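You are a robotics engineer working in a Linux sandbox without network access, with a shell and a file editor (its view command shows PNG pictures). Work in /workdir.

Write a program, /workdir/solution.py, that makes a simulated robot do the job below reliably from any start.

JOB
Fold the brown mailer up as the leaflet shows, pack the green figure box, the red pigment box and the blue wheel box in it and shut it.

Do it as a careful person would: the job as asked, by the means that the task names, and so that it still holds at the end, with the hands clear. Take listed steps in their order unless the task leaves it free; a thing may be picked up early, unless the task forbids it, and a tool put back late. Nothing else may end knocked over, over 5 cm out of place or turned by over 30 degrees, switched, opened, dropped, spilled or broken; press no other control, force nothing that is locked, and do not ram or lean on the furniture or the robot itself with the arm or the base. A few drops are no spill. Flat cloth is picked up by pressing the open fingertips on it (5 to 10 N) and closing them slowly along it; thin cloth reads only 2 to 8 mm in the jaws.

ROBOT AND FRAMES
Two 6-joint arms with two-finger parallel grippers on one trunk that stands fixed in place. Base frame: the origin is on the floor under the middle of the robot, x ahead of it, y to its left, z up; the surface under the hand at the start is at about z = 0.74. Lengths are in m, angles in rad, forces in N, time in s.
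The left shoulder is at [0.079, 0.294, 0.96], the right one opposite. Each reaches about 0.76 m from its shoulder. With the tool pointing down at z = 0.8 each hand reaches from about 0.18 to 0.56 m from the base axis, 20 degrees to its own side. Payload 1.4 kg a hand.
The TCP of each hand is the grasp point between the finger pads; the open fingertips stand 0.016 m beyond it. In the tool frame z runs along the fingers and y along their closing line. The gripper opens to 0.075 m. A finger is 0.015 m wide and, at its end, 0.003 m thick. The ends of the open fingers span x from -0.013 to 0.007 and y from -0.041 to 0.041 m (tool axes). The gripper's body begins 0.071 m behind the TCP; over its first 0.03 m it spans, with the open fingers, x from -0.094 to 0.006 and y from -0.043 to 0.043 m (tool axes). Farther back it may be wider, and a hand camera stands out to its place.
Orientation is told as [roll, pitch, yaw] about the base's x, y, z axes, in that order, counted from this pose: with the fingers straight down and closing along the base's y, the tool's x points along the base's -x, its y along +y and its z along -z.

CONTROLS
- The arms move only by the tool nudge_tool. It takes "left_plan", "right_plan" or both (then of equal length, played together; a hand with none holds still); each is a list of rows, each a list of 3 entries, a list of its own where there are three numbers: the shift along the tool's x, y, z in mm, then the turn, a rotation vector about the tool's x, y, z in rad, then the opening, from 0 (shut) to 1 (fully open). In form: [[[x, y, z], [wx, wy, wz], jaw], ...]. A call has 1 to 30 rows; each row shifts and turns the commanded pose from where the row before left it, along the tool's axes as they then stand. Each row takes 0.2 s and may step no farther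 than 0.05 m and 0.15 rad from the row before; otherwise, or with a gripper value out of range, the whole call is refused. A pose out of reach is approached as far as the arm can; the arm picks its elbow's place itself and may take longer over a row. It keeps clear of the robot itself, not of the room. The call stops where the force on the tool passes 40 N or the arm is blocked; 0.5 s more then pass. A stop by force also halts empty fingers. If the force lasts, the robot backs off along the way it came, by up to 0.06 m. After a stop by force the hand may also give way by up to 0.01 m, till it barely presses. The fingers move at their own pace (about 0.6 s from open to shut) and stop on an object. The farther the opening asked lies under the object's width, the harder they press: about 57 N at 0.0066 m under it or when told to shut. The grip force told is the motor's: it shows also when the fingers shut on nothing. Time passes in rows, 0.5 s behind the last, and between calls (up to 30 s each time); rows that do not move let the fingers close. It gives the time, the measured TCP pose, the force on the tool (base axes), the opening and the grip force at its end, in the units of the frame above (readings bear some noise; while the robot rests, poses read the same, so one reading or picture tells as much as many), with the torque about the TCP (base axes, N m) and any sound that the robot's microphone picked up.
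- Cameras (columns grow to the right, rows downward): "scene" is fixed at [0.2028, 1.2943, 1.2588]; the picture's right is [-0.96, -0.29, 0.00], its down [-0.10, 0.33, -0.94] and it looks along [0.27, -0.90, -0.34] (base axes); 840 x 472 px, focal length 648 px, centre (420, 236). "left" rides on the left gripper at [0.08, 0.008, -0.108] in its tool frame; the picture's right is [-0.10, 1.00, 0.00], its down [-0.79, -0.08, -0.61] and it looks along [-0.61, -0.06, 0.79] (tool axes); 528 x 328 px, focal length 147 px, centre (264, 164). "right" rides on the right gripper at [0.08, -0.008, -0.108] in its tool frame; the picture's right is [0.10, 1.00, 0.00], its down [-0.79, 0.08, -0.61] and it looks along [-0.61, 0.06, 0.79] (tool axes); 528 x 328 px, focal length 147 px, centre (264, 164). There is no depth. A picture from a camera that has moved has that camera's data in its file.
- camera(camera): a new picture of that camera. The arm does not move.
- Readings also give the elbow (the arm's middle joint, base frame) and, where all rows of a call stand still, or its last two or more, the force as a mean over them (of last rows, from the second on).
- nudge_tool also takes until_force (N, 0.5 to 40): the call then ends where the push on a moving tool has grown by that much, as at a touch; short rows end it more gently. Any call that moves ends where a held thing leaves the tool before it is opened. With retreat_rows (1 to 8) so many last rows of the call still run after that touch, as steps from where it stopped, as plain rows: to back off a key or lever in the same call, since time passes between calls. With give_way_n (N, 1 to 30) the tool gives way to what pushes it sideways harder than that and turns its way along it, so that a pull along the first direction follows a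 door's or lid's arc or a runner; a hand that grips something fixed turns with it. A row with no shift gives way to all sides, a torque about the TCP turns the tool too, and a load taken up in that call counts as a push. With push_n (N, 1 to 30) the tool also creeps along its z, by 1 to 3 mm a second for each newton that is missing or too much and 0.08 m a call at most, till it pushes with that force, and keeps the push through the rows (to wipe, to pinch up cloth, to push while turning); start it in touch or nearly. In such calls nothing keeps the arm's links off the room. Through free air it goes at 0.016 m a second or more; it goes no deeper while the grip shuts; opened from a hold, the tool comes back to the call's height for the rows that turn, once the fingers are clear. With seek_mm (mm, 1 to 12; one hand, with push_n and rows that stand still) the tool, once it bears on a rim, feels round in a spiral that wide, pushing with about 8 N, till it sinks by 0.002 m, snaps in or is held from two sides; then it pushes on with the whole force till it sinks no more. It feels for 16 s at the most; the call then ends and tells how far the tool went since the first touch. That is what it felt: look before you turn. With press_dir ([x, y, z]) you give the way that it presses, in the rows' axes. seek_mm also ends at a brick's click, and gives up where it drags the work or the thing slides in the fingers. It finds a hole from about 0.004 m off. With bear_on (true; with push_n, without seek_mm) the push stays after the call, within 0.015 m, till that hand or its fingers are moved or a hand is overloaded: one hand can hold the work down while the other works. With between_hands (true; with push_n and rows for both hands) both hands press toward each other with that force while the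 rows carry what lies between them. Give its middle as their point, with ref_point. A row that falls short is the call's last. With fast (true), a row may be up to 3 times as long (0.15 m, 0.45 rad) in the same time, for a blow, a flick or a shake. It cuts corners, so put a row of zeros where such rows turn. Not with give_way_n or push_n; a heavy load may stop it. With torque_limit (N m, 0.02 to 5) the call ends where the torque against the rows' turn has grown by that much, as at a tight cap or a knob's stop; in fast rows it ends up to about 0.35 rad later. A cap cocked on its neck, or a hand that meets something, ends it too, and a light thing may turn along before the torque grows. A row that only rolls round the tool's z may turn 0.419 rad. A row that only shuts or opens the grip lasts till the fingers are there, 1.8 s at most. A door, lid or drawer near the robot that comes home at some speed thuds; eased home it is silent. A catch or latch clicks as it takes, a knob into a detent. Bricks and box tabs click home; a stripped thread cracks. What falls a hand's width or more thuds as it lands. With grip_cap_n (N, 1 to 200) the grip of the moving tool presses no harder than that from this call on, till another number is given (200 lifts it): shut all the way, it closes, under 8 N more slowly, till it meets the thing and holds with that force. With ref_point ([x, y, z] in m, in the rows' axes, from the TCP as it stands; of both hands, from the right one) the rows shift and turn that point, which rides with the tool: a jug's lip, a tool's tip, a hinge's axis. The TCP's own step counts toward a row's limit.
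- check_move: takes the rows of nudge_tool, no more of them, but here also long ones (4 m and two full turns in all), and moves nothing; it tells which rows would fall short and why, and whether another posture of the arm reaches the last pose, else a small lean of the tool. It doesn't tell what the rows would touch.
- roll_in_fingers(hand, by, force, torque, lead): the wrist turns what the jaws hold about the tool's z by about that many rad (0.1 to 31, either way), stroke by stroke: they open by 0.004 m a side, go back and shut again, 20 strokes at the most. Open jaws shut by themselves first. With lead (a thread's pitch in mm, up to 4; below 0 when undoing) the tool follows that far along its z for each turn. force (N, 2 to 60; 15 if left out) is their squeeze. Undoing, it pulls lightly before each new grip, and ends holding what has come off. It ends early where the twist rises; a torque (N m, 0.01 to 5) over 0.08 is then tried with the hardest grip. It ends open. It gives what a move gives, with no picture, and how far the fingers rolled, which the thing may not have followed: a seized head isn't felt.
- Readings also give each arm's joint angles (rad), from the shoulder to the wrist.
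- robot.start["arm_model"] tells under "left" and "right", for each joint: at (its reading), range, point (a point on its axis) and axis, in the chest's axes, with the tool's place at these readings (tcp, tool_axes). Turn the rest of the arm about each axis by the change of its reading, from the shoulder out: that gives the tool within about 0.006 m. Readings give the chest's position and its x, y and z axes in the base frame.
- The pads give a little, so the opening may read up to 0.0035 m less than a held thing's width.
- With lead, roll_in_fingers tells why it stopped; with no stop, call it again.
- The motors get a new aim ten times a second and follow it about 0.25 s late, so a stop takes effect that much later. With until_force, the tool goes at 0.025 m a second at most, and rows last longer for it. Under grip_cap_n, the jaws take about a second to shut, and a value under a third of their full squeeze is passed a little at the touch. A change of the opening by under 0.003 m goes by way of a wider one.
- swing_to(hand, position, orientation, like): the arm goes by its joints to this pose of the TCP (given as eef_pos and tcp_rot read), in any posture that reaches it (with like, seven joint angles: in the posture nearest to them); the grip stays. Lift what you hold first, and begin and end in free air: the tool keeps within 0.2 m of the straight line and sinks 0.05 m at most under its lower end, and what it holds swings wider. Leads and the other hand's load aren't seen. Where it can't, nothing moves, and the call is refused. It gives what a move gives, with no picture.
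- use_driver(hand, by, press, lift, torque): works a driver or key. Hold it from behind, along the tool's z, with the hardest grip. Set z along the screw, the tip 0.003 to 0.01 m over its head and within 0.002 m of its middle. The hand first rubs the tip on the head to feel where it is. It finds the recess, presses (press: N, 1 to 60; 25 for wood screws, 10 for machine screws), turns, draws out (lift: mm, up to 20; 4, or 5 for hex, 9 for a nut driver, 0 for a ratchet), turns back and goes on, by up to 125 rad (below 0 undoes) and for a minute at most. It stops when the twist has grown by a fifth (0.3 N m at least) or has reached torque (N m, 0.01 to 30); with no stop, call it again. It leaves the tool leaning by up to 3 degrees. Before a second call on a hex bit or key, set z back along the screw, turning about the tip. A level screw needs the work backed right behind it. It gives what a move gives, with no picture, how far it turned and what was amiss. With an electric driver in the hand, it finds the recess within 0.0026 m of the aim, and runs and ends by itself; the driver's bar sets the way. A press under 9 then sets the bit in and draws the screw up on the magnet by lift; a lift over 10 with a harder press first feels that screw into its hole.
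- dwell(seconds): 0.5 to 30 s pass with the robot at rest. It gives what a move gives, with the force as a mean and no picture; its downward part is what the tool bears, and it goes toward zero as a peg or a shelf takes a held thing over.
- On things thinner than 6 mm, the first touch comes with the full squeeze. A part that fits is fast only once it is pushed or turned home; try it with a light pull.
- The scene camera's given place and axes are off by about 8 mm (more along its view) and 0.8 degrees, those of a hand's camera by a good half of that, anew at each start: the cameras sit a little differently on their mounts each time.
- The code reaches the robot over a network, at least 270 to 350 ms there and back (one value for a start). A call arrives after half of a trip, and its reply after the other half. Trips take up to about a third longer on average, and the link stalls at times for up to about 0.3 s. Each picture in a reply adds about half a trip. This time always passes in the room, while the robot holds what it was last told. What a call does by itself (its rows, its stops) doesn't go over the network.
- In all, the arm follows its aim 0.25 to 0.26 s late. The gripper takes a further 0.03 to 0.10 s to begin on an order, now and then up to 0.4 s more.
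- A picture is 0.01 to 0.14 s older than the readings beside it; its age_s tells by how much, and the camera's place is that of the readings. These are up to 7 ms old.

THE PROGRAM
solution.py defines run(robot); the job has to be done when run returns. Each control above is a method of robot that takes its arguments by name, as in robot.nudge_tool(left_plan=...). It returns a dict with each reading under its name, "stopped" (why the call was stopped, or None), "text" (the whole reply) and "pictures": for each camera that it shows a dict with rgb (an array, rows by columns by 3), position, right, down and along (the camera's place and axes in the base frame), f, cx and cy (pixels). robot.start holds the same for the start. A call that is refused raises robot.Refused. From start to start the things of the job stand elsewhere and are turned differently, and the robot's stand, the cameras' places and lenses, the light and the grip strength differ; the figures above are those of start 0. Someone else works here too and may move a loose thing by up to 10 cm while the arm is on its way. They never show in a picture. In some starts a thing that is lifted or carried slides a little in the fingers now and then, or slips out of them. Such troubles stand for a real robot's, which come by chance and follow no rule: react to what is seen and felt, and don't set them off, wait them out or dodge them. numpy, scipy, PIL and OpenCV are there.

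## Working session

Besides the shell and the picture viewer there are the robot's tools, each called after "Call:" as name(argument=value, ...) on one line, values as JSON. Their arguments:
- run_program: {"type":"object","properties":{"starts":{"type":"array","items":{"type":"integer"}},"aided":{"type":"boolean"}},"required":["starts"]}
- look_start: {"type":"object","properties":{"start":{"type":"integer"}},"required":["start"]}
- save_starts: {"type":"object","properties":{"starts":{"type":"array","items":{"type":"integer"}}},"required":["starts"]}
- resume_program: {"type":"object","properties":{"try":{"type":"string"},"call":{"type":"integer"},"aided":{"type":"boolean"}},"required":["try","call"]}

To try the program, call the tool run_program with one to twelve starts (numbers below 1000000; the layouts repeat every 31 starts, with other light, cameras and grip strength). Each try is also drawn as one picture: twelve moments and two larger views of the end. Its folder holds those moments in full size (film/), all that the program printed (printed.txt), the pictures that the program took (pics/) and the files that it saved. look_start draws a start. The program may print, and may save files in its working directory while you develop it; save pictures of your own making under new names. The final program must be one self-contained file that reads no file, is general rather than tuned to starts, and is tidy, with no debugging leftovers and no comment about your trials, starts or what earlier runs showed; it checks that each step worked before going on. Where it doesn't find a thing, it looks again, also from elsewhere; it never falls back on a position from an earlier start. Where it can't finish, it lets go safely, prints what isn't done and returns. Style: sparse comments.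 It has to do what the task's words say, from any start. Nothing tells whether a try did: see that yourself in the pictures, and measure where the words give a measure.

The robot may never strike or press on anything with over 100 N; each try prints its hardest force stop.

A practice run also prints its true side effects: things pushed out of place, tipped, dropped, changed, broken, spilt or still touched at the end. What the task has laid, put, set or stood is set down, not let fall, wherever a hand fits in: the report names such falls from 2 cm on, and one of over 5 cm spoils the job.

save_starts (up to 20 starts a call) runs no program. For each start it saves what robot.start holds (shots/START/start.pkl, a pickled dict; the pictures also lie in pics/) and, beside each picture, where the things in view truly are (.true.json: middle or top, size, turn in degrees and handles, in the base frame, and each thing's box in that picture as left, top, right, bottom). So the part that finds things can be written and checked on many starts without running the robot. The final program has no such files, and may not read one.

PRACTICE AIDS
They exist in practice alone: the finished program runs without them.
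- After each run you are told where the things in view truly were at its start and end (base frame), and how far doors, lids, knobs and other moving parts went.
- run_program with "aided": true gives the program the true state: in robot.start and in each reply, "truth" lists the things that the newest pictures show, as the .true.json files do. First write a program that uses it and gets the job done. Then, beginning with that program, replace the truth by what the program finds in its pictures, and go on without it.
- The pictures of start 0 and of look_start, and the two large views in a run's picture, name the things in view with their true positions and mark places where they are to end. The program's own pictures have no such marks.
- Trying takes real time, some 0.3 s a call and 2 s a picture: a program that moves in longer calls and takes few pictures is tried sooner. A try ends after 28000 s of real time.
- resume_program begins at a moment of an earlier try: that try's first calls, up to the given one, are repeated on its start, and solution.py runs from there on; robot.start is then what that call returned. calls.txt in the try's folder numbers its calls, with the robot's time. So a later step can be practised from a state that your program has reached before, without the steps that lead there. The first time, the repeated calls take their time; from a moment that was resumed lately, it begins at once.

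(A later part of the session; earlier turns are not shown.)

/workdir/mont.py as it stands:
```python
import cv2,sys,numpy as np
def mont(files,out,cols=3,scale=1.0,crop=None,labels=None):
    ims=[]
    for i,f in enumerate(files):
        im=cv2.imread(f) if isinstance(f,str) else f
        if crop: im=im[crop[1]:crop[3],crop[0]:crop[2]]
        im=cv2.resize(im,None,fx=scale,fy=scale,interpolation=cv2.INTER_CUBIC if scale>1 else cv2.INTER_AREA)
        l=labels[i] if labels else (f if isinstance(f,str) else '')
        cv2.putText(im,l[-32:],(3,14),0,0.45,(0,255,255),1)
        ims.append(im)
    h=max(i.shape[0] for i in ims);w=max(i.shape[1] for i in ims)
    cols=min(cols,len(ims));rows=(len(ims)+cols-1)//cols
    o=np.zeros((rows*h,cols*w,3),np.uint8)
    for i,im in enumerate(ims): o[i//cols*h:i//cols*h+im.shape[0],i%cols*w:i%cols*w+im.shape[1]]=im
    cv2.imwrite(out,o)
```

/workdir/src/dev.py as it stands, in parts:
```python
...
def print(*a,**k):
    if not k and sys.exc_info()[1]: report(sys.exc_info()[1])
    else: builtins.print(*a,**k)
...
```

```bash
cd /workdir && d=runs/153_start244; python - <<'E'
from mont import mont
import cv2
d='runs/153_start244/pics/'
ims=[];L=[]
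for n in (605,613,619,656):
    ims.append(cv2.resize(cv2.imread(f'{d}{n}_right.png')[0:300,80:460],(320,253)));L.append(f'{n}')
for n in (606,614,620,629):
    ims.append(cv2.resize(cv2.imread(f'{d}{n}_scene.png')[140:300,410:612],(320,253),interpolation=cv2.INTER_CUBIC));L.append(f'{n}')
mont(ims,'v/a.png',4,1,labels=L)
E
sed -n '545,612p' $d/calls.txt | cut -c1-60 | paste - - -; cat src/rig.py
```

```text
545 1268.1 s nudge_tool	546 1268.4 s camera	547 1268.9 s camera
548 1274.1 s nudge_tool	549 1281.0 s nudge_tool	550 1285.8 s nudge_tool
551 1291.0 s nudge_tool	552 1291.3 s camera	553 1291.8 s camera
554 1296.4 s nudge_tool	555 1297.4 s swing_to	556 1304.3 s nudge_tool
557 1305.3 s nudge_tool	558 1308.4 s nudge_tool	559 1315.0 s nudge_tool
560 1315.3 s camera	561 1315.9 s camera	562 1320.8 s nudge_tool
563 1321.8 s swing_to	564 1325.5 s nudge_tool	565 1325.9 s camera
566 1326.4 s camera	567 1334.1 s nudge_tool	568 1336.5 s nudge_tool
569 1338.0 s nudge_tool	570 1339.2 s nudge_tool	571 1340.4 s nudge_tool
572 1341.8 s nudge_tool	573 1342.1 s camera	574 1342.6 s camera
575 1350.3 s nudge_tool	576 1352.0 s nudge_tool	577 1354.8 s nudge_tool
578 1356.3 s nudge_tool	579 1356.6 s camera	580 1357.1 s camera
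581 1361.0 s nudge_tool	582 1363.4 s nudge_tool	583 1366.1 s nudge_tool
584 1370.0 s nudge_tool	585 1372.4 s nudge_tool	586 1378.4 s nudge_tool
587 1383.6 s nudge_tool	588 1383.9 s camera	589 1384.4 s camera
590 1393.1 s nudge_tool	591 1394.2 s swing_to	592 1396.8 s nudge_tool
593 1398.7 s nudge_tool	594 1399.8 s swing_to	595 1402.4 s nudge_tool
596 1406.5 s nudge_tool	597 1407.5 s swing_to	598 1408.8 s nudge_tool
599 1409.8 s swing_to	600 1411.1 s nudge_tool	601 1412.1 s swing_to
602 1412.4 s camera	603 1412.9 s camera	604 1413.4 s camera
605 1420.0 s nudge_tool	606 1420.4 s camera	607 1420.9 s camera
608 1424.8 s nudge_tool	609 1425.8 s swing_to	610 1429.5 s nudge_tool
611 1429.8 s camera	612 1430.3 s camera	


STIFFNESS = vec(80, 80, 80, 13, 13, 13)
PLAY = vec(0.003, 0.012, 0.007, 0.006, 0.006, 0.0045)
FLEX = vec(0, 0.0007, 0.0018, 0.006, 0, 0)
OTHER = {"left": "right", "right": "left"}
REST = {hand: Pose(vec(0.36, 0.04 + 0.26 * SIDE[hand], 0.98), rot("z", -35 * SIDE[hand]) @ DOWN) for hand in HANDS}


class Trouble(Exception):
    """A step did not go as planned."""


def weight_torques(hand, q):
    p, R, joints, axes = forward_kinematics(hand, q)
    masses = [(1.3, (joints[1] + joints[2]) / 2, 2), (1.0, (joints[2] + joints[3]) / 2, 3),
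              (0.45, joints[4] + SIDE[hand] * axes[4] * 0.05, 4), (0.4, joints[4], 5),
              (0.6, joints[4] + R[:, 2] * 0.075, 6), (0.08, p + R @ vec(0.06, 0, -0.11), 6)]
    return sum(-9.8 * mass * np.cross(axes, at - joints)[:, 2] * (np.arange(6) < count) for mass, at, count in masses)


class Arm:
    """One arm's aim, its last command and the offsets of its joints."""

    def __init__(self, hand):
        self.hand, self.offsets, self.play, self.torques = hand, np.zeros(6), np.zeros(6), np.zeros(6)
        self.q = self.gap = self.felt = self.aim = self.command = self.anchored = None

    def read(self, reply):
        R = Rot.from_euler("xyz", reply[self.hand + "_tcp_rot"]).as_matrix() @ DOWN
        self.q = inverse_kinematics(self.hand, vec(*reply[self.hand + "_eef_pos"]), R)[0]
        self.gap, self.felt = reply[self.hand + "_finger_gap"], vec(*reply[self.hand + "_wrist_force"])

    def skew(self, q):
        """True joint angles less the readings."""
        return self.offsets + FLEX * (weight_torques(self.hand, q) - self.torques)

    @property
    def pose(self):
        return Pose.of(self.hand, self.q + self.skew(self.q), min(self.gap / 0.075, 1.0))

    def recalibrate(self, offsets):
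        self.aim = Pose.of(self.hand, self.aim.joints(self.hand) + offsets - self.offsets, self.aim.jaw)
        self.offsets = offsets

    def relax(self):
        self.torques, self.play = np.zeros(6), np.zeros(6)
        self.aim = self.pose.but(jaw=self.aim.jaw) if self.aim else self.pose
        self.command, self.anchored = forward_kinematics(self.hand, self.q)[:2], False

    def row_to(self, pose):
        """The row that takes the soft joints to this pose and lets them exert its load."""
        q = pose.joints(self.hand)
        _, _, joints, axes = forward_kinematics(self.hand, q)
        self.torques = np.cross(axes, pose.tip - joints) @ pose.force + axes @ pose.moment
        self.play = np.clip(self.play + 2 * (q - self.aim.joints(self.hand)), -PLAY, PLAY)
        (p, R), self.aim = self.command, pose
        self.command = forward_kinematics(self.hand, q - self.skew(q) + self.play + self.torques / STIFFNESS)[:2]
        return [((self.command[0] - p) @ R * 1000).tolist(), turn_between(R, self.command[1]).tolist(), float(np.clip(pose.jaw, 0, 1))]

    def retrace(self, before, poses, fell_short):
        """A call ends at a row that is out of reach, and unlike a stop it leaves the loads commanded."""
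        self.aim, self.command, self.play = before
        for pose in poses[:-1]:
            self.row_to(pose)
        self.row_to(self.aim.toward(poses[-1], 0.5 if fell_short else 1))
        self.anchored = self.anchored and not fell_short
        if fell_short and np.linalg.norm(self.aim.force) < 0.5:
            self.relax()


def rows_between(hand, a, b, step):
    """Near full stretch a short way swings the elbow far, and the tool strays unless that is done slowly."""
    load = np.linalg.norm(b.force - a.force) / 60 + np.linalg.norm(b.moment - a.moment) / 13
    elbow = abs(b.joints(hand)[2] - a.joints(hand)[2]) / max(0.06, step / 400)
    return int(max(np.linalg.norm(b.tip - a.tip) * 1000 / step, (np.linalg.norm(turn_between(a.R, b.R)) + 2 * load) / 0.115, elbow)) + 1


class Rig:
    """Both arms, moved in true coordinates."""

    def __init__(self, robot):
        self.robot, self.arms, self.clicks = robot, {hand: Arm(hand) for hand in HANDS}, 0
        self.read(robot.start)
        for arm in self.arms.values():
            arm.relax()

    def read(self, reply):
        self.clicks += str(reply.get("heard")).count("click")
        for arm in self.arms.values():
            arm.read(reply)

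    def anchor(self, hand):
        """Gives the present command as an absolute one, since rows are only relative. Needs free air."""
        arm = self.arms[hand]
        if not arm.anchored:
            p, R = arm.command
            orientation = Rot.from_matrix(R @ DOWN).as_euler("xyz")
            self.read(self.robot.swing_to(hand=hand, position=p.tolist(), orientation=orientation.tolist()))
            arm.anchored = True

    def move(self, goals, step=30, patience=3, **options):
        """Takes each named hand through its poses, in step with the other, by at most step mm a row."""
        goals = {hand: poses if isinstance(poses, list) else [poses] for hand, poses in goals.items()}
        paths = {hand: [self.arms[hand].aim] for hand in goals}
        for i in range(max(map(len, goals.values()))):
            legs = {hand: (paths[hand][-1], poses[min(i, len(poses) - 1)]) for hand, poses in goals.items()}
            count = max(rows_between(hand, a, b, step) for hand, (a, b) in legs.items())
            for hand, (a, b) in legs.items():
                paths[hand] += [a.toward(b, (k + 1) / count) for k in range(count)]
        for hand, path in paths.items():
            if min(pose.margin(hand) for pose in path[1:]) < min(0.03, path[0].margin(hand) - 0.01):
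                raise Trouble(f"a pose is out of the {hand} arm's reach")
        for i in range(1, max(map(len, paths.values())), 30):
            before = {hand: (arm.aim, arm.command, arm.play) for hand, arm in self.arms.items()}
            plans = {hand + "_plan": [self.arms[hand].row_to(pose) for pose in path[i:i + 30]] for hand, path in paths.items()}
            reply = self.robot.nudge_tool(**plans, **options)
            self.read(reply)
            if reply["stopped"]:
                aims = {hand: arm.aim for hand, arm in self.arms.items()}
                for arm in self.arms.values():
                    arm.relax()
                # Card that gives way between the jaws stops a call too; the callers check their holds themselves.
                loose = re.search(r"row (\d+).*left the tool", str(reply["stopped"]))
                if not (loose and patience):
                    raise Trouble(reply["stopped"])
                left = {hand: path[i + int(loose[1]):] or path[-1:] for hand, path in paths.items()}
                return self.move({**aims, **left}, step, patience - 1, **options)
            short = re.search(r"out of reach.*?row (\d+)", reply["text"])
            if short:
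                done = i + int(short[1])
                for hand, path in paths.items():
                    self.arms[hand].retrace(before[hand], path[i:done], hand + " hand out of reach" in reply["text"])
                if patience:
                    left = {hand: path[done + (len(path) - done) // patience:] or path[-1:] for hand, path in paths.items()}
                    return self.move(left, step, patience - 1, **options)
                if any(np.linalg.norm(self.arms[hand].pose.tip - path[-1].tip) > 0.02 for hand, path in paths.items()):
                    raise Trouble("an arm fell short")
                return

    def travel(self, hand, goal, mailer):
        """Goes to the goal by the roomiest of a few ways round the mailer and the other arm."""
        start, other = self.arms[hand].aim.raised(0), arm_points(OTHER[hand], self.arms[OTHER[hand]].aim)

        def room(pose):
            found = clearances(hand, pose, mailer, other)
            return {**found, "table": found["table"] - 18, "trunk": 4 * (found["trunk"] - 24)}

        def spare(pose):
            """Room beyond what is asked, which is less near an end of the way that is tight itself."""
            if pose.margin(hand) < 0.04:
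                return -1000
            return min(gap - min(20, *(gaps[name] - 2 + 200 * (name in PANELS) * np.linalg.norm(pose.tip - tip) for tip, gaps in ends))
                       for name, gap in room(pose).items())

        def by_joints(stops):
            path = []
            for a, b in zip(stops, stops[1:]):
                qa, qb = a.joints(hand), b.joints(hand)
                shares = np.linspace(0, 1, int(max(rows_between(hand, a, b, 24), np.abs(qb - qa).max() / 0.1) * 1.1) + 2)[1:]
                path += [Pose.of(hand, qa + (qb - qa) * k, a.jaw + (b.jaw - a.jaw) * k) for k in shares]
            return path

        elbow = forward_kinematics(hand, goal.joints(hand))[2][2]
        if elbow[1] < RIGHT_BOUND + 0.03:
            raise Trouble("the elbow would meet the room's wall")
        ends, best = [(pose.tip, room(pose)) for pose in (start, goal)], (-np.inf, [goal])
        for stops in ([], [start.backed(40), goal.backed(40)], [start.raised(50), goal.raised(50)],
                      [start.backed(60), goal.raised(60)], [start.raised(60), goal.backed(60)],
                      [start.raised(110), goal.raised(110)], [start.backed(90), goal.backed(90)],
                      [start.backed(70), REST[hand], goal.backed(70)], [start.raised(90), REST[hand], goal.raised(90)]):
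            if best[0] < 0 and all(pose.margin(hand) > 0.04 for pose in stops + [goal]):
                path = by_joints([start] + stops + [goal])
                best = max(best, (min(map(spare, path)), path), key=lambda way: way[0])
        self.move({hand: best[1]}, step=42)
        self.anchor(hand)
```

View /workdir/v/a.png

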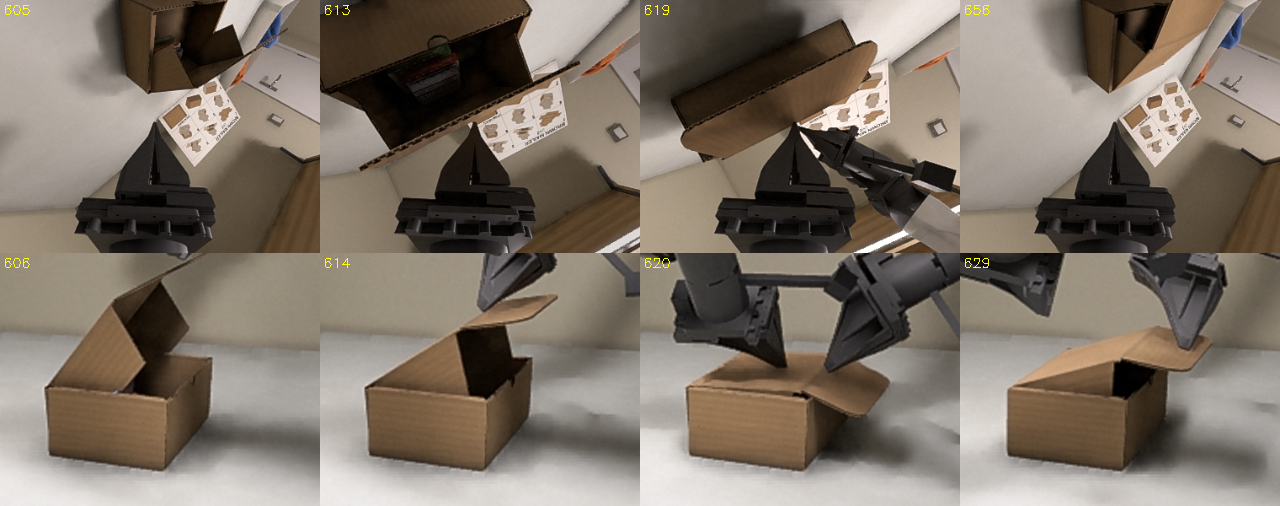

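```bash
cd /workdir && python - <<'E'
from mont import mont
import cv2,glob,os
ims=[];L=[]
for s in (244,214,212):
    d=f'runs/153_start{s}'
    fs=sorted(glob.glob(d+'/pics/*.png'),key=lambda p:int(os.path.basename(p).split('_')[0]))
    if s==244: fs=[f for f in fs if int(os.path.basename(f).split('_')[0])<=629]
    sc=[f for f in fs if 'scene' in f]
    print(s,[os.path.basename(f)[:-4] for f in fs[-26:]])
    k=len(sc)-(8 if s==244 else 9)
    for f in sc[k-1:k+5]:
        im=cv2.imread(f)
        ims.append(cv2.resize(im[40:330,360:650],(210,210),interpolation=cv2.INTER_AREA));L.append(f'{s} '+os.path.basename(f)[:3])
mont(ims,'v/a.png',6,1,labels=L)
E
grep -n "def close_on" -A95 src/fold.py | cut -d- -f2- | cut -c1-170; cat src/track.py
```

```text
244 ['554_scene', '557_right', '559_right', '560_scene', '562_right', '563_scene', '570_left', '571_scene', '576_left', '577_scene', '579_left', '580_scene', '586_right', '587_scene', '592_right', '593_scene', '600_left', '601_scene', '605_right', '606_scene', '613_right', '614_scene', '619_right', '620_scene', '628_left', '629_scene']
214 ['466_right', '467_scene', '469_right', '470_scene', '476_left', '477_scene', '482_left', '483_scene', '485_left', '486_scene', '492_right', '493_scene', '498_right', '499_scene', '506_left', '507_scene', '511_right', '512_scene', '519_right', '520_scene', '529_right', '530_scene', '538_left', '539_scene', '543_right', '544_scene']
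212 ['482_right', '483_scene', '485_right', '486_scene', '492_left', '493_scene', '498_left', '499_scene', '501_left', '502_scene', '508_right', '509_scene', '514_right', '515_scene', '522_left', '523_scene', '527_right', '528_scene', '535_right', '536_scene', '544_right', '545_scene', '553_left', '554_scene', '558_right', '559_scene']
70:def close_on(cell, hand, panel, pose, depth=50):
    """Slides the open jaws over a panel and shuts them."""
    cell.travel(hand, way_out(hand, pose.but(jaw=0.6), depth), cell.mailer)
    if not cell.holds:
        check_place(cell, hand)
    cell.holds[hand] = panel
    cell.move({hand: [pose.but(jaw=0.5)] + [pose] * 4}, step=10, grip_cap_n=FULL_GRIP)
    check_hold(cell, hand)


def release(cell, hand, depth=55, jaw=0.45):
    unloaded = cell.arms[hand].aim.raised(0)
    pose = unloaded.but(jaw=jaw)
    cell.move({hand: [unloaded, pose, pose, way_out(hand, pose, depth)]}, step=12)
    cell.holds.pop(hand, None)


def carry_to(cell, hand, panel, states, push=0.0, at=NONE):
    """Takes the mailer through these states with the hand that holds this panel, and returns the hand's poses."""
    (p, R), pose = cell.mailer.frame(panel), cell.arms[hand].aim
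    frames = [state.frame(panel) for state in states]
    poses = [Pose(q + S @ R.T @ (pose.tip - p), S @ R.T @ pose.R).pressing(push, at) for q, S in frames]
    cell.move({hand: poses}, step=14)
    cell.mailer = states[-1]
    return poses


def raise_wing(cell):
    """Presses a fingertip against the edge of the right lid wing and lifts it by friction, to get a handle."""
    hold_down(cell, "left", finger(cell.mailer, "left", 66, 175, 5, 28, 25), 12)

    def on_arc(radius, angle, lean, inward=0.0, upward=0.0):
        c, s = cos_sin(angle)
        return finger(cell.mailer, "right", 92.5 + radius * c, 207, radius * s, -lean, 12,
                      force=(-inward * c - upward * s, 0, upward * c - inward * s))

    def engage(radius, lean, push):
        return [on_arc(radius, 0, lean), on_arc(radius, 0, lean, 0, -3), on_arc(66, 0, lean, 1.5, -3), on_arc(66, 0, lean, push, -3)]

    cell.travel("right", on_arc(76, 0, 6).raised(30), cell.mailer)
    cell.observe(["right"])
    if cell.mailer.angles["right lid wing"] < 10:
        cell.move({"right": engage(76, 6, 6.5)}, step=4)
        cell.move({"right": [on_arc(66, angle, 6 + 0.6 * angle, 5.5, 1.8) for angle in range(0, 51, 10)]
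                   + [on_arc(85, 45, 25), on_arc(90, 15, 0)]}, step=14)
    cell.move({"right": engage(80, -8, 5)}, step=5)
    cell.move({"right": [on_arc(60, angle, -8 + 0.3 * angle, 3 - angle / 25, 1.8) for angle in range(0, 76, 15)]
               + [on_arc(65, 30, 0), on_arc(95, 25, 0)]}, step=12)
    lift_off(cell, "left")
    cell.mailer = cell.mailer.folded({"right lid wing": 35})
    if cell.observe(["right", "scene"], {"right lid wing": (0, 70)}).angles["right lid wing"] < 22:
        raise Trouble("the lid wing did not come up")


def wing_grip(mailer, wall, lid, wing, push=0.0, twist=0.0, heading=-35, jaw=0.0):
    """The right hand on the right lid wing with back wall, lid and wing at these angles, pushing the wall forward."""
    state = mailer.folded({"back wall": wall, "lid": lid, "right lid wing": wing})
    pose = pinch(state, "right", "right lid wing", 124, 198, heading, -1, jaw)
    return pose.but(force=state.frame("back wall")[1][:, 2] * push, moment=mailer.axes[:, 0] * twist)


def lies_flat(mailer):
    return max(mailer.angles["back wall"], mailer.angles["lid"]) < 15


def hold_wing(cell):
    mailer, panel = cell.mailer, "right lid wing"
    wall, lid, wing = (mailer.angles[name] for name in ("back wall", "lid", panel))
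    if not lies_flat(mailer):
        return close_on(cell, "right", panel, wing_grip(mailer, wall, lid, wing))
    near = wing_grip(mailer, 0, 0, wing, heading=0, jaw=0.45)
    cell.travel("right", near.backed(55), mailer)
    cell.holds["right"] = panel
    cell.move({"right": [near.backed(12), wing_grip(mailer, 0, 0, 50, heading=-20, jaw=0.25), wing_grip(mailer, 3, 0, 56, jaw=0.15)]
               + [wing_grip(mailer, 3, 0, 56)] * 3}, step=8, grip_cap_n=FULL_GRIP)
    check_hold(cell, "right")


def fold_back_wall(cell):
    """Takes the lid by its wing and bends the back wall far past upright, so that it springs back to upright."""
    if lies_flat(cell.mailer) and astray(cell.mailer, WORK_PLACE, (0.018, 0.018, 6)):
        place_blank(cell)
    if lies_flat(cell.mailer) and cell.mailer.angles["right lid wing"] < 22:
        raise_wing(cell)
    mailer = cell.mailer
    hold_down(cell, "left", finger(mailer, "left", -45, -38, 5, 20, 28, 70), 13)
    hold_wing(cell)
    stages = ((20, 0, 45, 2, 0), (50, 0, 25, 2, -0.1), (90, 0, 0, 2.5, -0.12), (105, -15, -12, 7, -0.65), (120, -30, -15, 7, -0.6),
              (135, -45, -15, 7, -0.55), (150, -60, -15, 7, -0.45), (157, -69, -15, 7, -0.35))
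    cell.move({"right": [wing_grip(mailer, *stage) for stage in stages if stage[0] > mailer.angles["back wall"]]}, step=12)
    cell.mailer = mailer.folded({"back wall": 86, "lid": -40, "right lid wing": 12})
    stages = ((140, -62, -10, 5, -0.3), (110, -50, 0, 3, -0.2), (86, -40, 12))
    cell.move({"right": [wing_grip(mailer, *stage) for stage in stages]}, step=12)
    check_hold(cell, "right")
    lift_off(cell, "left", 60)



ARM_SPREAD = np.repeat([0.012, 0.03, 0.004, 0.007], 3)
CAMERA_SLOTS = {"left": slice(0, 12), "right": slice(12, 24), "scene": slice(24, 30)}
MAILER_SLOTS, CREASE_SLOTS = slice(30, 36), slice(36, 36 + len(PANELS))
VIEW_SLACK = np.repeat([0.001, 0.003], 3)


def moved_by(crease):
    return [crease] + [name for child, panel in PANELS.items() if panel[0] == crease for name in moved_by(child)]


MOVED = np.array([[name in moved_by(crease) and crease != "base" for crease in PANELS] for name in PANELS])


class Cell(Rig):
    """The arms, the cameras' errors and the mailer, estimated together from the card's edges in the pictures."""

    def __init__(self, robot):
        super().__init__(robot)
        self.mailer, self.errors, self.support = None, np.zeros(30), 0.0
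        self.locked, self.holds, self.packed, self.picked_at = set(), {}, [], None
        self.covariance = np.diag(np.r_[ARM_SPREAD, ARM_SPREAD, [0.01] * 3, [0.015] * 3, [1] * 6] ** 2)

    def picture(self, name):
        view = View(name, self.robot.camera(camera=name)["pictures"][name])
        if name in HANDS:
            arm = self.arms[name]
            view.mount(arm.q, arm.skew(arm.q) - arm.offsets)
        view.correct(self.errors[CAMERA_SLOTS[name]])
        for hand, arm in self.arms.items():
            view.hide_arm(hand, arm.pose)
        view.balance()
        return view

    def expect(self, mailer, mm=5, degrees=3, tilt=0.01):
        """Takes this as the mailer's state, give or take so much."""
        self.mailer = mailer
        self.covariance[MAILER_SLOTS], self.covariance[:, MAILER_SLOTS] = 0, 0
        spread = np.r_[vec(mm, mm, tilt * 2) / 1000, np.radians([tilt, tilt, degrees])]
        self.covariance[MAILER_SLOTS, MAILER_SLOTS] = np.diag(spread ** 2)

    def fit(self, views, reaches, give=0.01, learn=False):
        """Refines the mailer's pose and its creases (by about give degrees), and with learn the cameras' errors too."""
        start = self.mailer
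        spread = np.r_[np.radians([0.01 if name in self.locked else give for name in PANELS]), np.tile(VIEW_SLACK, len(views))]
        prior = block_diag(np.linalg.inv(self.covariance), np.diag(spread ** -2))
        slack = [slice(CREASE_SLOTS.stop + 6 * i, CREASE_SLOTS.stop + 6 * i + 6) for i in range(len(views))]
        x, frames = np.zeros(len(prior)), start.frames()
        for view in views:
            view.correct(self.errors[CAMERA_SLOTS[view.name]])
        for reach in reaches:
            matches = [match_edges(view, frames, reach) for view in views]
            for _ in range(3):
                normal, slope, good = prior.copy(), prior @ x, []
                pivots = carry(frames, np.arange(len(PANELS)), CREASE_POINT)
                hinges = np.einsum("nij,nj->ni", frames[1], CREASE_AXIS)
                for view, own, (panels, flat, pixels, out, weight) in zip(views, slack, matches):
                    points = carry(frames, panels, flat)
                    miss, pull = ((view.project(points) - pixels) * out).sum(1), view.gradient(points, out)
                    J = np.zeros((len(points), len(x)))
                    J[:, own] = -np.hstack([pull, np.cross(points - view.p, pull)])
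                    J[:, CAMERA_SLOTS[view.name]] = J[:, own] @ view.sensitivity
                    J[:, MAILER_SLOTS] = np.hstack([pull, np.cross(points - self.mailer.origin, pull)])
                    J[:, CREASE_SLOTS] = (np.cross(points, pull) @ hinges.T + pull @ np.cross(pivots, hinges).T) * MOVED[panels]
                    good += list((weight > 0) & (np.abs(miss) < 1.5))
                    weight = weight / (1 + (4 * miss / reach) ** 2) * (3 / reach) ** 2
                    normal += J.T @ (J * weight[:, None])
                    slope += J.T @ (weight * miss)
                x = x - np.linalg.solve(normal, slope)
                angles = {name: start.angles[name] + np.degrees(d) for name, d in zip(PANELS, x[CREASE_SLOTS])}
                self.mailer = Mailer(start.origin + x[30:33], turn(x[33:36]) @ start.axes, angles)
                frames = self.mailer.frames()
                for view, own in zip(views, slack):
                    view.correct((self.errors + x[:30])[CAMERA_SLOTS[view.name]], x[own])
        self.support = sum(good) / (len(good) + 10)
        if learn and self.support > 0.6:
            self.errors, self.covariance = self.errors + x[:30], np.linalg.inv(normal)[:36, :36]
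            for hand, arm in self.arms.items():
                arm.recalibrate(self.errors[CAMERA_SLOTS[hand]][:6])
        elif learn:
            self.mailer = start
        return self.support

    def scan(self, views, crease, low, high):
        expected = self.mailer.angles[crease]
        options = [self.mailer.folded({crease: angle}) for angle in np.arange(low, high + 1, 3)]
        self.mailer = max(options, key=lambda mailer: agreement(views, mailer) - 0.01 * abs(mailer.angles[crease] - expected))

    def search(self, views, creases):
        """Finds the mailer again by its outline, after it has been moved or has sprung open."""
        best = self.mailer
        for scale in (4, 4, 2, 2, 1, 1):
            for way in vec((0.004, 0, 0), (0, 0.004, 0), (0, 0, 1.5)) * scale:
                best = max((Mailer.at(*(best.place + way * k), best.angles) for k in range(-5, 6)), key=partial(coverage, views))
            for crease, span in creases.items():
                angles = np.clip(best.angles[crease] + 2 * scale * vec(0, -1, 1, -2, 2, -4, 4), *span)
                best = max((best.folded({crease: angle}) for angle in angles), key=partial(coverage, views))
        return best

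    def observe(self, cameras, creases=(), mm=5, degrees=3, tilt=0.01, options=()):
        """Measures the mailer anew, from the best of the options; creases gives the ranges of those that may have moved far."""
        views, expected = [self.picture(name) for name in cameras], self.mailer

        def refine(guess, spread):
            self.expect(guess, spread, degrees, tilt)
            self.fit(views, (20, 12, 8, 5) if spread > 8 else (8, 5), give=3)
            for crease in list(creases) * min(len(creases), 2):
                self.scan(views, crease, *creases[crease])
            support = self.fit(views, (5, 3, 3), give=5)
            return agreement(views, self.mailer), support, self.mailer

        fits = [refine(option, mm) for option in options or [expected]]
        if max(support for _, support, _ in fits) < 0.7:
            self.mailer = expected
            fits.append(refine(self.search(views, dict(creases)), 5))
        _, self.support, self.mailer = max(fits, key=lambda fit: fit[0])
        if self.support < 0.45:
            self.mailer = expected
            raise Trouble("the mailer does not look as expected")
        return self.mailer
```

View /workdir/v/a.png

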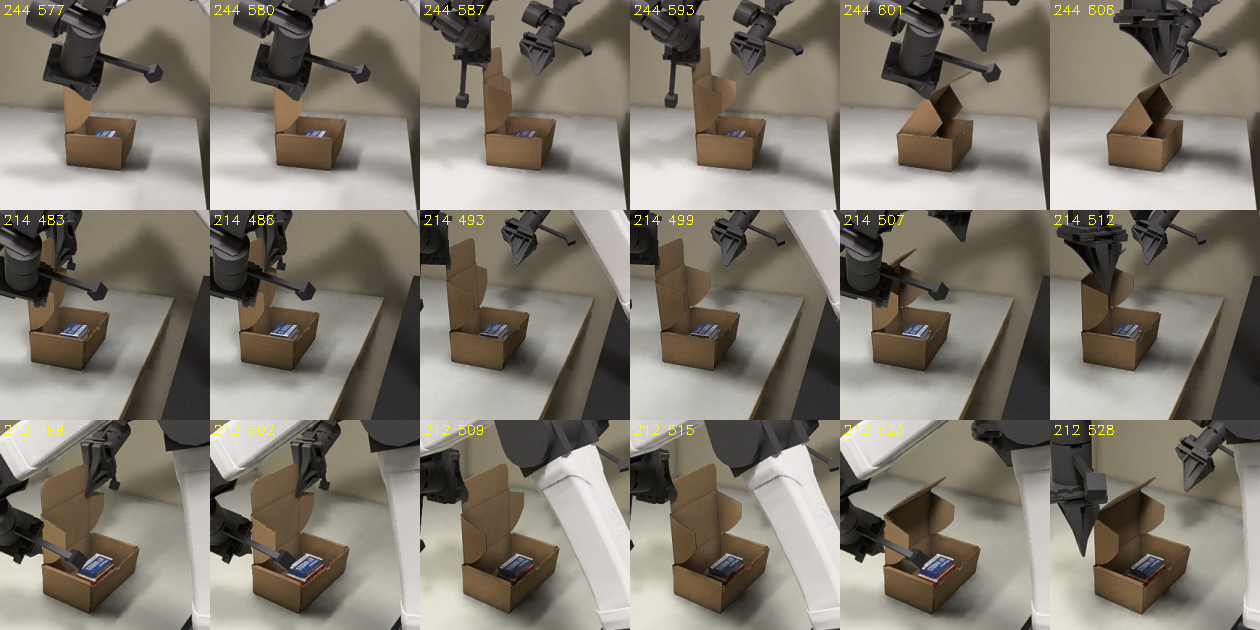

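```bash
cd /workdir; sed -n 1,69p src/fold.py; grep -h -A4 "== bend_tuck" runs/1[2-4]*/log.txt | grep "^carry_to" | sed 's/.* g[0-9.]* //' | tail -40 | paste - - ; ./x 'chain(c,0,9,1)'
```

```text
HANDOVER, STATION, LEFT_STATION = vec(0.43, 0.095, -128), vec(0.442, 0.07, -94), vec(0.44, 0.01, -90)
LOCKED_SIDE = {hand: {"front wall": 84, "back wall": 88.5, f"{hand} front ear": 90, f"{hand} back ear": 90, f"{hand} outer wall": 90,
                      f"{hand} wall top": 82, f"{hand} inner wall": 97.5} for hand in HANDS}


def attitude(mailer, hand, out=0, forward=0, roll=0):
    """Fingers down, the hand leaning out to its own side and pointing forward to the lid by so many degrees."""
    return mailer.axes @ rot("y", -SIDE[hand] * out) @ rot("x", forward) @ rot("z", 90 - SIDE[hand] * roll) @ DOWN


def finger(mailer, hand, w, v, z, out=0, forward=0, roll=0, jaw=0.0, force=NONE):
    """A pose in the mailer's axes (mm, degrees); w and out count toward the hand's own side."""
    s, R = SIDE[hand], attitude(mailer, hand, out, forward, roll)
    return within_reach(hand, Pose(mailer.point(-s * w, v, z), R, jaw, mailer.axes @ (vec(*force) * (-s, 1, 1))))


def pinch(mailer, hand, panel, w, v, heading, flip, jaw=0.0, above=0.0):
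    """Fingers on both faces of a panel; heading 0 points inward, 90 toward the lid's end of the flat blank."""
    s, (c, n) = SIDE[hand], cos_sin(heading)
    z, x = vec(s * c, n, 0), flip * vec(-s * n, c, 0)
    return Pose(mailer.on(panel, -s * w, v, above), mailer.frame(panel)[1] @ np.column_stack([x, np.cross(z, x), z]), jaw)


def look_from_side(cell, hand, creases):
    cell.travel(hand, finger(cell.mailer, hand, 180, -10, 130, 28, 15), cell.mailer)
    return cell.observe([hand, "scene"], creases)


def astray(mailer, place, tolerances):
    return np.abs((place - mailer.place) / tolerances).max() > 1


def check_place(cell, hand):
    """Someone may have moved the mailer while no hand held it."""
    expected = cell.mailer
    with suppress(Trouble):
        cell.observe([hand, "scene"])
    if astray(cell.mailer, expected.place, (0.016, 0.016, 9)):
        raise Trouble("the mailer has been moved")
    cell.mailer = expected


def hold_down(cell, hand, pose, push=14):
    cell.travel(hand, pose.raised(22), cell.mailer)
    cell.move({hand: [pose, pose.but(force=vec(0, 0, -push / 2))]}, step=6)
    missing = np.clip(push - cell.arms[hand].felt[2], 0, push)
    cell.move({hand: pose.but(force=vec(0, 0, -push / 2 - 0.8 * missing))})
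    check_place(cell, hand)


def lift_off(cell, hand, mm=30):
    pose = cell.arms[hand].aim
    cell.move({hand: [pose.raised(0), pose.raised(mm)]}, step=10)


def way_out(hand, pose, depth):
    """The pose drawn back along the fingers, slanted as far as the reach demands."""
    ways = [pose.but(R=pose.R @ rot("y", slant)).backed(depth) for slant in (0, 10, -10, 20, -20, 32, -32, 45, -45)]
    return max(ways, key=lambda way: min(way.margin(hand), 0.06))


def check_hold(cell, hand):
    thickness = 9 if cell.holds[hand].endswith("outer wall") else 3
    if abs(cell.arms[hand].gap * 1000 - thickness) > 2.2:
        raise Trouble(f"the {hand} hand has no hold of the {cell.holds[hand]}")


l:6 tf:61 M:429,-13,-91,0 GRE:423,-25,751,-92,0 RED:421,-24,767,-91,0 BLU:423,-26,783,88,0	l:6 tf:62 M:423,-8,-93,0 GRE:417,-19,751,-92,0 RED:412,-21,767,-95,0 BLU:411,-20,783,-96,0
l:7 tf:60 M:419,4,-90,0 GRE:412,-15,751,91,0 RED:410,-5,767,-90,0 BLU:410,-5,783,-89,0	l:5 tf:63 M:431,2,-90,0 GRE:427,-8,751,-91,0 RED:428,-14,767,89,0 BLU:429,-10,783,90,0
l:8 tf:62 GRE:396,-22,751,83,0 RED:398,-14,767,-97,0	l:6 tf:62 M:417,-4,-90,0 GRE:409,-14,751,-91,0 RED:409,-13,767,-91,0 BLU:410,-14,783,-92,0
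l:5 tf:64 M:421,7,-90,0 GRE:409,1,751,-92,0 RED:408,-5,767,87,0 BLU:406,-2,783,87,0	l:5 tf:63 M:417,-4,-91,0 GRE:408,-16,751,88,0 RED:407,-21,767,88,0 BLU:407,-19,783,-92,0
l:6 tf:62 M:422,-4,-92,0 GRE:410,-17,751,86,0 RED:407,-20,767,86,0 BLU:407,-19,783,-94,0	l:6 tf:62 M:419,-4,-92,0 GRE:408,-17,751,86,0 RED:407,-20,767,86,0 BLU:406,-20,783,-93,0
l:5 tf:63 M:432,5,-89,0 GRE:431,-8,751,-87,0 RED:431,-13,767,91,0 BLU:431,-7,783,-89,0	l:5 tf:63 M:428,-8,-92,0 GRE:418,-18,751,85,0 RED:417,-13,767,-94,0 BLU:419,-19,783,85,0
l:4 tf:64 M:404,4,-91,0 GRE:396,-13,751,88,0 RED:396,-7,767,-92,0 BLU:396,-7,783,-92,0	l:4 tf:64 M:413,0,-90,0 GRE:405,-7,751,90,0 RED:404,-6,767,-90,0 BLU:405,-5,783,-90,0
l:9 tf:61 M:425,-2,-93,0 GRE:413,-9,751,-96,0 RED:413,-15,767,86,0 BLU:414,-15,783,86,0	l:7 tf:61 M:430,5,-91,0 GRE:420,-13,751,87,0 RED:422,-3,767,-93,0 BLU:424,-3,783,-92,0
l:4 tf:63 M:430,0,-90,0 GRE:427,-16,751,90,0 RED:426,-18,767,89,0 BLU:427,-16,783,90,0	l:4 tf:63 M:421,4,-91,0 GRE:411,-5,751,-91,0 RED:412,-8,767,-91,0 BLU:412,-9,783,89,0
l:8 tf:60 M:418,7,-90,0 GRE:411,-11,751,89,0 RED:411,-3,767,90,0 BLU:410,-3,783,89,0	l:4 tf:65 M:417,-1,-90,0 GRE:409,-11,751,-88,0 RED:410,-8,767,-90,0 BLU:410,-9,783,-90,0
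l:7 tf:60 M:435,-3,-91,0 GRE:427,-24,751,89,0 RED:426,-19,767,88,0 BLU:426,-13,783,-91,0	l:4 tf:62 M:432,5,-88,0 GRE:428,-14,751,91,0 RED:428,-9,767,-88,0 BLU:429,-9,783,-89,0
l:4 tf:63 M:424,2,-90,0 GRE:414,-9,751,88,0 RED:411,-11,767,87,0 BLU:414,-9,783,88,0	l:7 tf:63 M:430,2,-91,0 GRE:425,-9,751,-92,0 RED:424,-11,767,-92,0 BLU:424,-14,783,88,0
l:7 tf:63 M:420,-10,-92,0 GRE:411,-18,751,-94,0 RED:409,-17,767,-94,0 BLU:411,-19,783,85,0	l:5 tf:63 M:425,-11,-92,0 GRE:412,-19,751,-96,0 RED:412,-23,767,-95,0 BLU:414,-22,783,-93,0
l:9 tf:58 M:421,6,-90,0 GRE:415,-9,751,89,0 RED:415,-5,767,-91,0 BLU:415,-6,783,-91,0	l:6 tf:61 M:421,-3,-90,0 GRE:414,-19,751,90,0 RED:414,-21,767,90,0 BLU:415,-15,783,91,0
l:6 tf:63 M:427,-1,-91,0 GRE:419,-11,751,-91,0 RED:419,-15,767,89,0 BLU:419,-12,783,90,0	l:7 tf:62 M:414,-3,-92,0 GRE:400,-12,751,-95,0 RED:400,-13,767,-96,0 BLU:401,-12,783,-95,0
l:8 tf:59 M:421,6,-90,0 GRE:411,-8,751,89,0 RED:412,-4,767,-91,0 BLU:413,-6,783,-91,0	l:6 tf:61 M:408,-7,-93,0 GRE:402,-20,751,87,0 RED:401,-16,767,-93,0 BLU:400,-18,783,86,0
l:6 tf:62 M:420,6,-89,0 RED:413,-10,767,91,0 BLU:414,-10,783,91,0	l:6 tf:61 M:416,-9,-92,0 GRE:401,-28,751,87,0 RED:402,-23,767,87,0 BLU:402,-23,783,87,0
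l:7 tf:61 M:427,-13,-94,0 GRE:412,-27,751,85,0 RED:414,-23,767,85,0 BLU:415,-23,783,85,0	l:4 tf:66 M:417,-7,-92,0 GRE:407,-12,751,-92,0 RED:404,-17,767,88,0 BLU:405,-13,783,-92,0
l:6 tf:62 M:420,-4,-91,0 GRE:408,-15,751,88,0 RED:407,-13,767,89,0 BLU:410,-11,783,-91,0	l:5 tf:62 GRE:419,-25,751,-93,0 RED:419,-26,767,-92,0 BLU:420,-31,783,86,0
l:6 tf:62 M:419,-16,-94,0 GRE:406,-21,751,-94,0 RED:403,-29,767,84,0 BLU:402,-28,783,82,0	l:6 tf:62 M:424,2,-90,0 GRE:409,-19,751,86,0 RED:411,-9,767,-93,0 BLU:412,-11,783,-93,0
```

Call:
run_program(starts=[244], aided=true)

```text
start 244: the program ran to its end; ended at 1288 s after 546 calls; force stops 0; side effects: none; picture: runs/154_start244/film.png
truly, at the start (base frame, m): brown mailer middle [0.486, 0.202, 0.741], turned 28.0 degrees; green figure box middle [0.233, -0.131, 0.748], turned -81.0 degrees; brown mailer inside top [0.484, 0.205, 0.743], turned 28.0 degrees; red pigment box middle [0.399, -0.124, 0.748], turned -113.0 degrees; blue wheel box middle [0.503, -0.235, 0.748], turned 105.0 degrees; brown mailer left front ear middle [0.419, 0.056, 0.741], turned to -0.0 degrees (shut 90.0, open 0.0); brown mailer left wall top middle [0.327, 0.116, 0.741], turned to 0.0 degrees (shut 90.0, open 0.0); brown mailer left inner wall middle [0.293, 0.097, 0.741], turned to 0.0 degrees (shut 90.0, open 0.0); brown mailer left back ear middle [0.327, 0.226, 0.741], turned to 0.0 degrees (shut 90.0, open 0.0); brown mailer left outer wall middle [0.363, 0.135, 0.741], turned to 0.0 degrees (shut 90.0, open 0.0); brown mailer left lid wing middle [0.288, 0.316, 0.741], turned to 0.0 degrees (shut 90.0, open 0.0); brown mailer back wall middle [0.439, 0.288, 0.741], turned to -0.0 degrees (shut 90.0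, open 0.0); brown mailer lid middle [0.393, 0.373, 0.741], turned to -0.0 degrees (shut 90.0, open 0.0); brown mailer front wall middle [0.532, 0.116, 0.741], turned to 0.0 degrees (shut 90.0, open 0.0); brown mailer tuck flap middle [0.349, 0.454, 0.741], turned to -0.0 degrees (shut 90.0, open 0.0); brown mailer right back ear middle [0.552, 0.347, 0.741], turned to 0.0 degrees (shut 90.0, open 0.0)
truly, at the end (base frame, m): brown mailer middle [0.461, 0.0, 0.741], turned -96.0 degrees; green figure box middle [0.492, -0.023, 0.751], turned 84.0 degrees; brown mailer inside top [0.465, -0.001, 0.743], turned -96.0 degrees; red pigment box middle [0.497, -0.016, 0.767], turned -96.0 degrees; blue wheel box middle [0.5, -0.017, 0.783], turned -96.0 degrees; brown mailer right lid wing middle [0.464, -0.094, 0.848], turned to 87.6 degrees (shut 90.0, open 0.0); brown mailer right wall top middle [0.451, -0.1, 0.815], turned to 87.4 degrees (shut 90.0, open 0.0); brown mailer tuck flap middle [0.434, 0.003, 0.93], turned to 22.8 degrees (shut 90.0, open 0.0); brown mailer right outer wall middle [0.451, -0.103, 0.778], turned to 89.6 degrees (shut 90.0, open 0.0); brown mailer right inner wall middle [0.451, -0.096, 0.779], turned to 92.1 degrees (shut 90.0, open 0.0); brown mailer left lid wing middle [0.483, 0.091, 0.848], turned to 87.6 degrees (shut 90.0, open 0.0); brown mailer lid middle [0.496, -0.004, 0.863], turned to 40.7 degrees (shut 90.0, open 0.0); brown mailer left wall top middle [0.472, 0.099, 0.815], turned to 86.0 degrees (shut 90.0, open 0.0); brown mailer left outer wall middle [0.472, 0.103, 0.778], turned to 89.6 degrees (shut 90.0, open 0.0); brown mailer front wall middle [0.4, 0.006, 0.778], turned to 88.9 degrees (shut 90.0, open 0.0);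 brown mailer left inner wall middle [0.472, 0.096, 0.779], turned to 93.4 degrees (shut 90.0, open 0.0)
truly, parts that move: brown mailer left front ear turns from 90 (shut) to 0 (open) degrees: -0 at the start, -0 to 165.8 on the way, 89.5 at the end; brown mailer left wall top turns from 90 (shut) to 0 (open) degrees: 0 at the start, 0 to 89.4 on the way, 86 at the end; brown mailer left inner wall turns from 90 (shut) to 0 (open) degrees: 0 at the start, 0 to 109.4 on the way, 93.4 at the end; brown mailer left back ear turns from 90 (shut) to 0 (open) degrees: 0 at the start, -11.8 to 121.5 on the way, 89.5 at the end; brown mailer left outer wall turns from 90 (shut) to 0 (open) degrees: 0 at the start, -0.2 to 90.5 on the way, 89.6 at the end; brown mailer left lid wing turns from 90 (shut) to 0 (open) degrees: 0 at the start, 0 to 89.1 on the way, 87.6 at the end; brown mailer back wall turns from 90 (shut) to 0 (open) degrees: -0 at the start, -0.1 to 148.7 on the way, 84.2 at the end; brown mailer lid turns from 90 (shut) to 0 (open) degrees: -0 at the start, -59 to 88.4 on the way, 40.7 at the end
```

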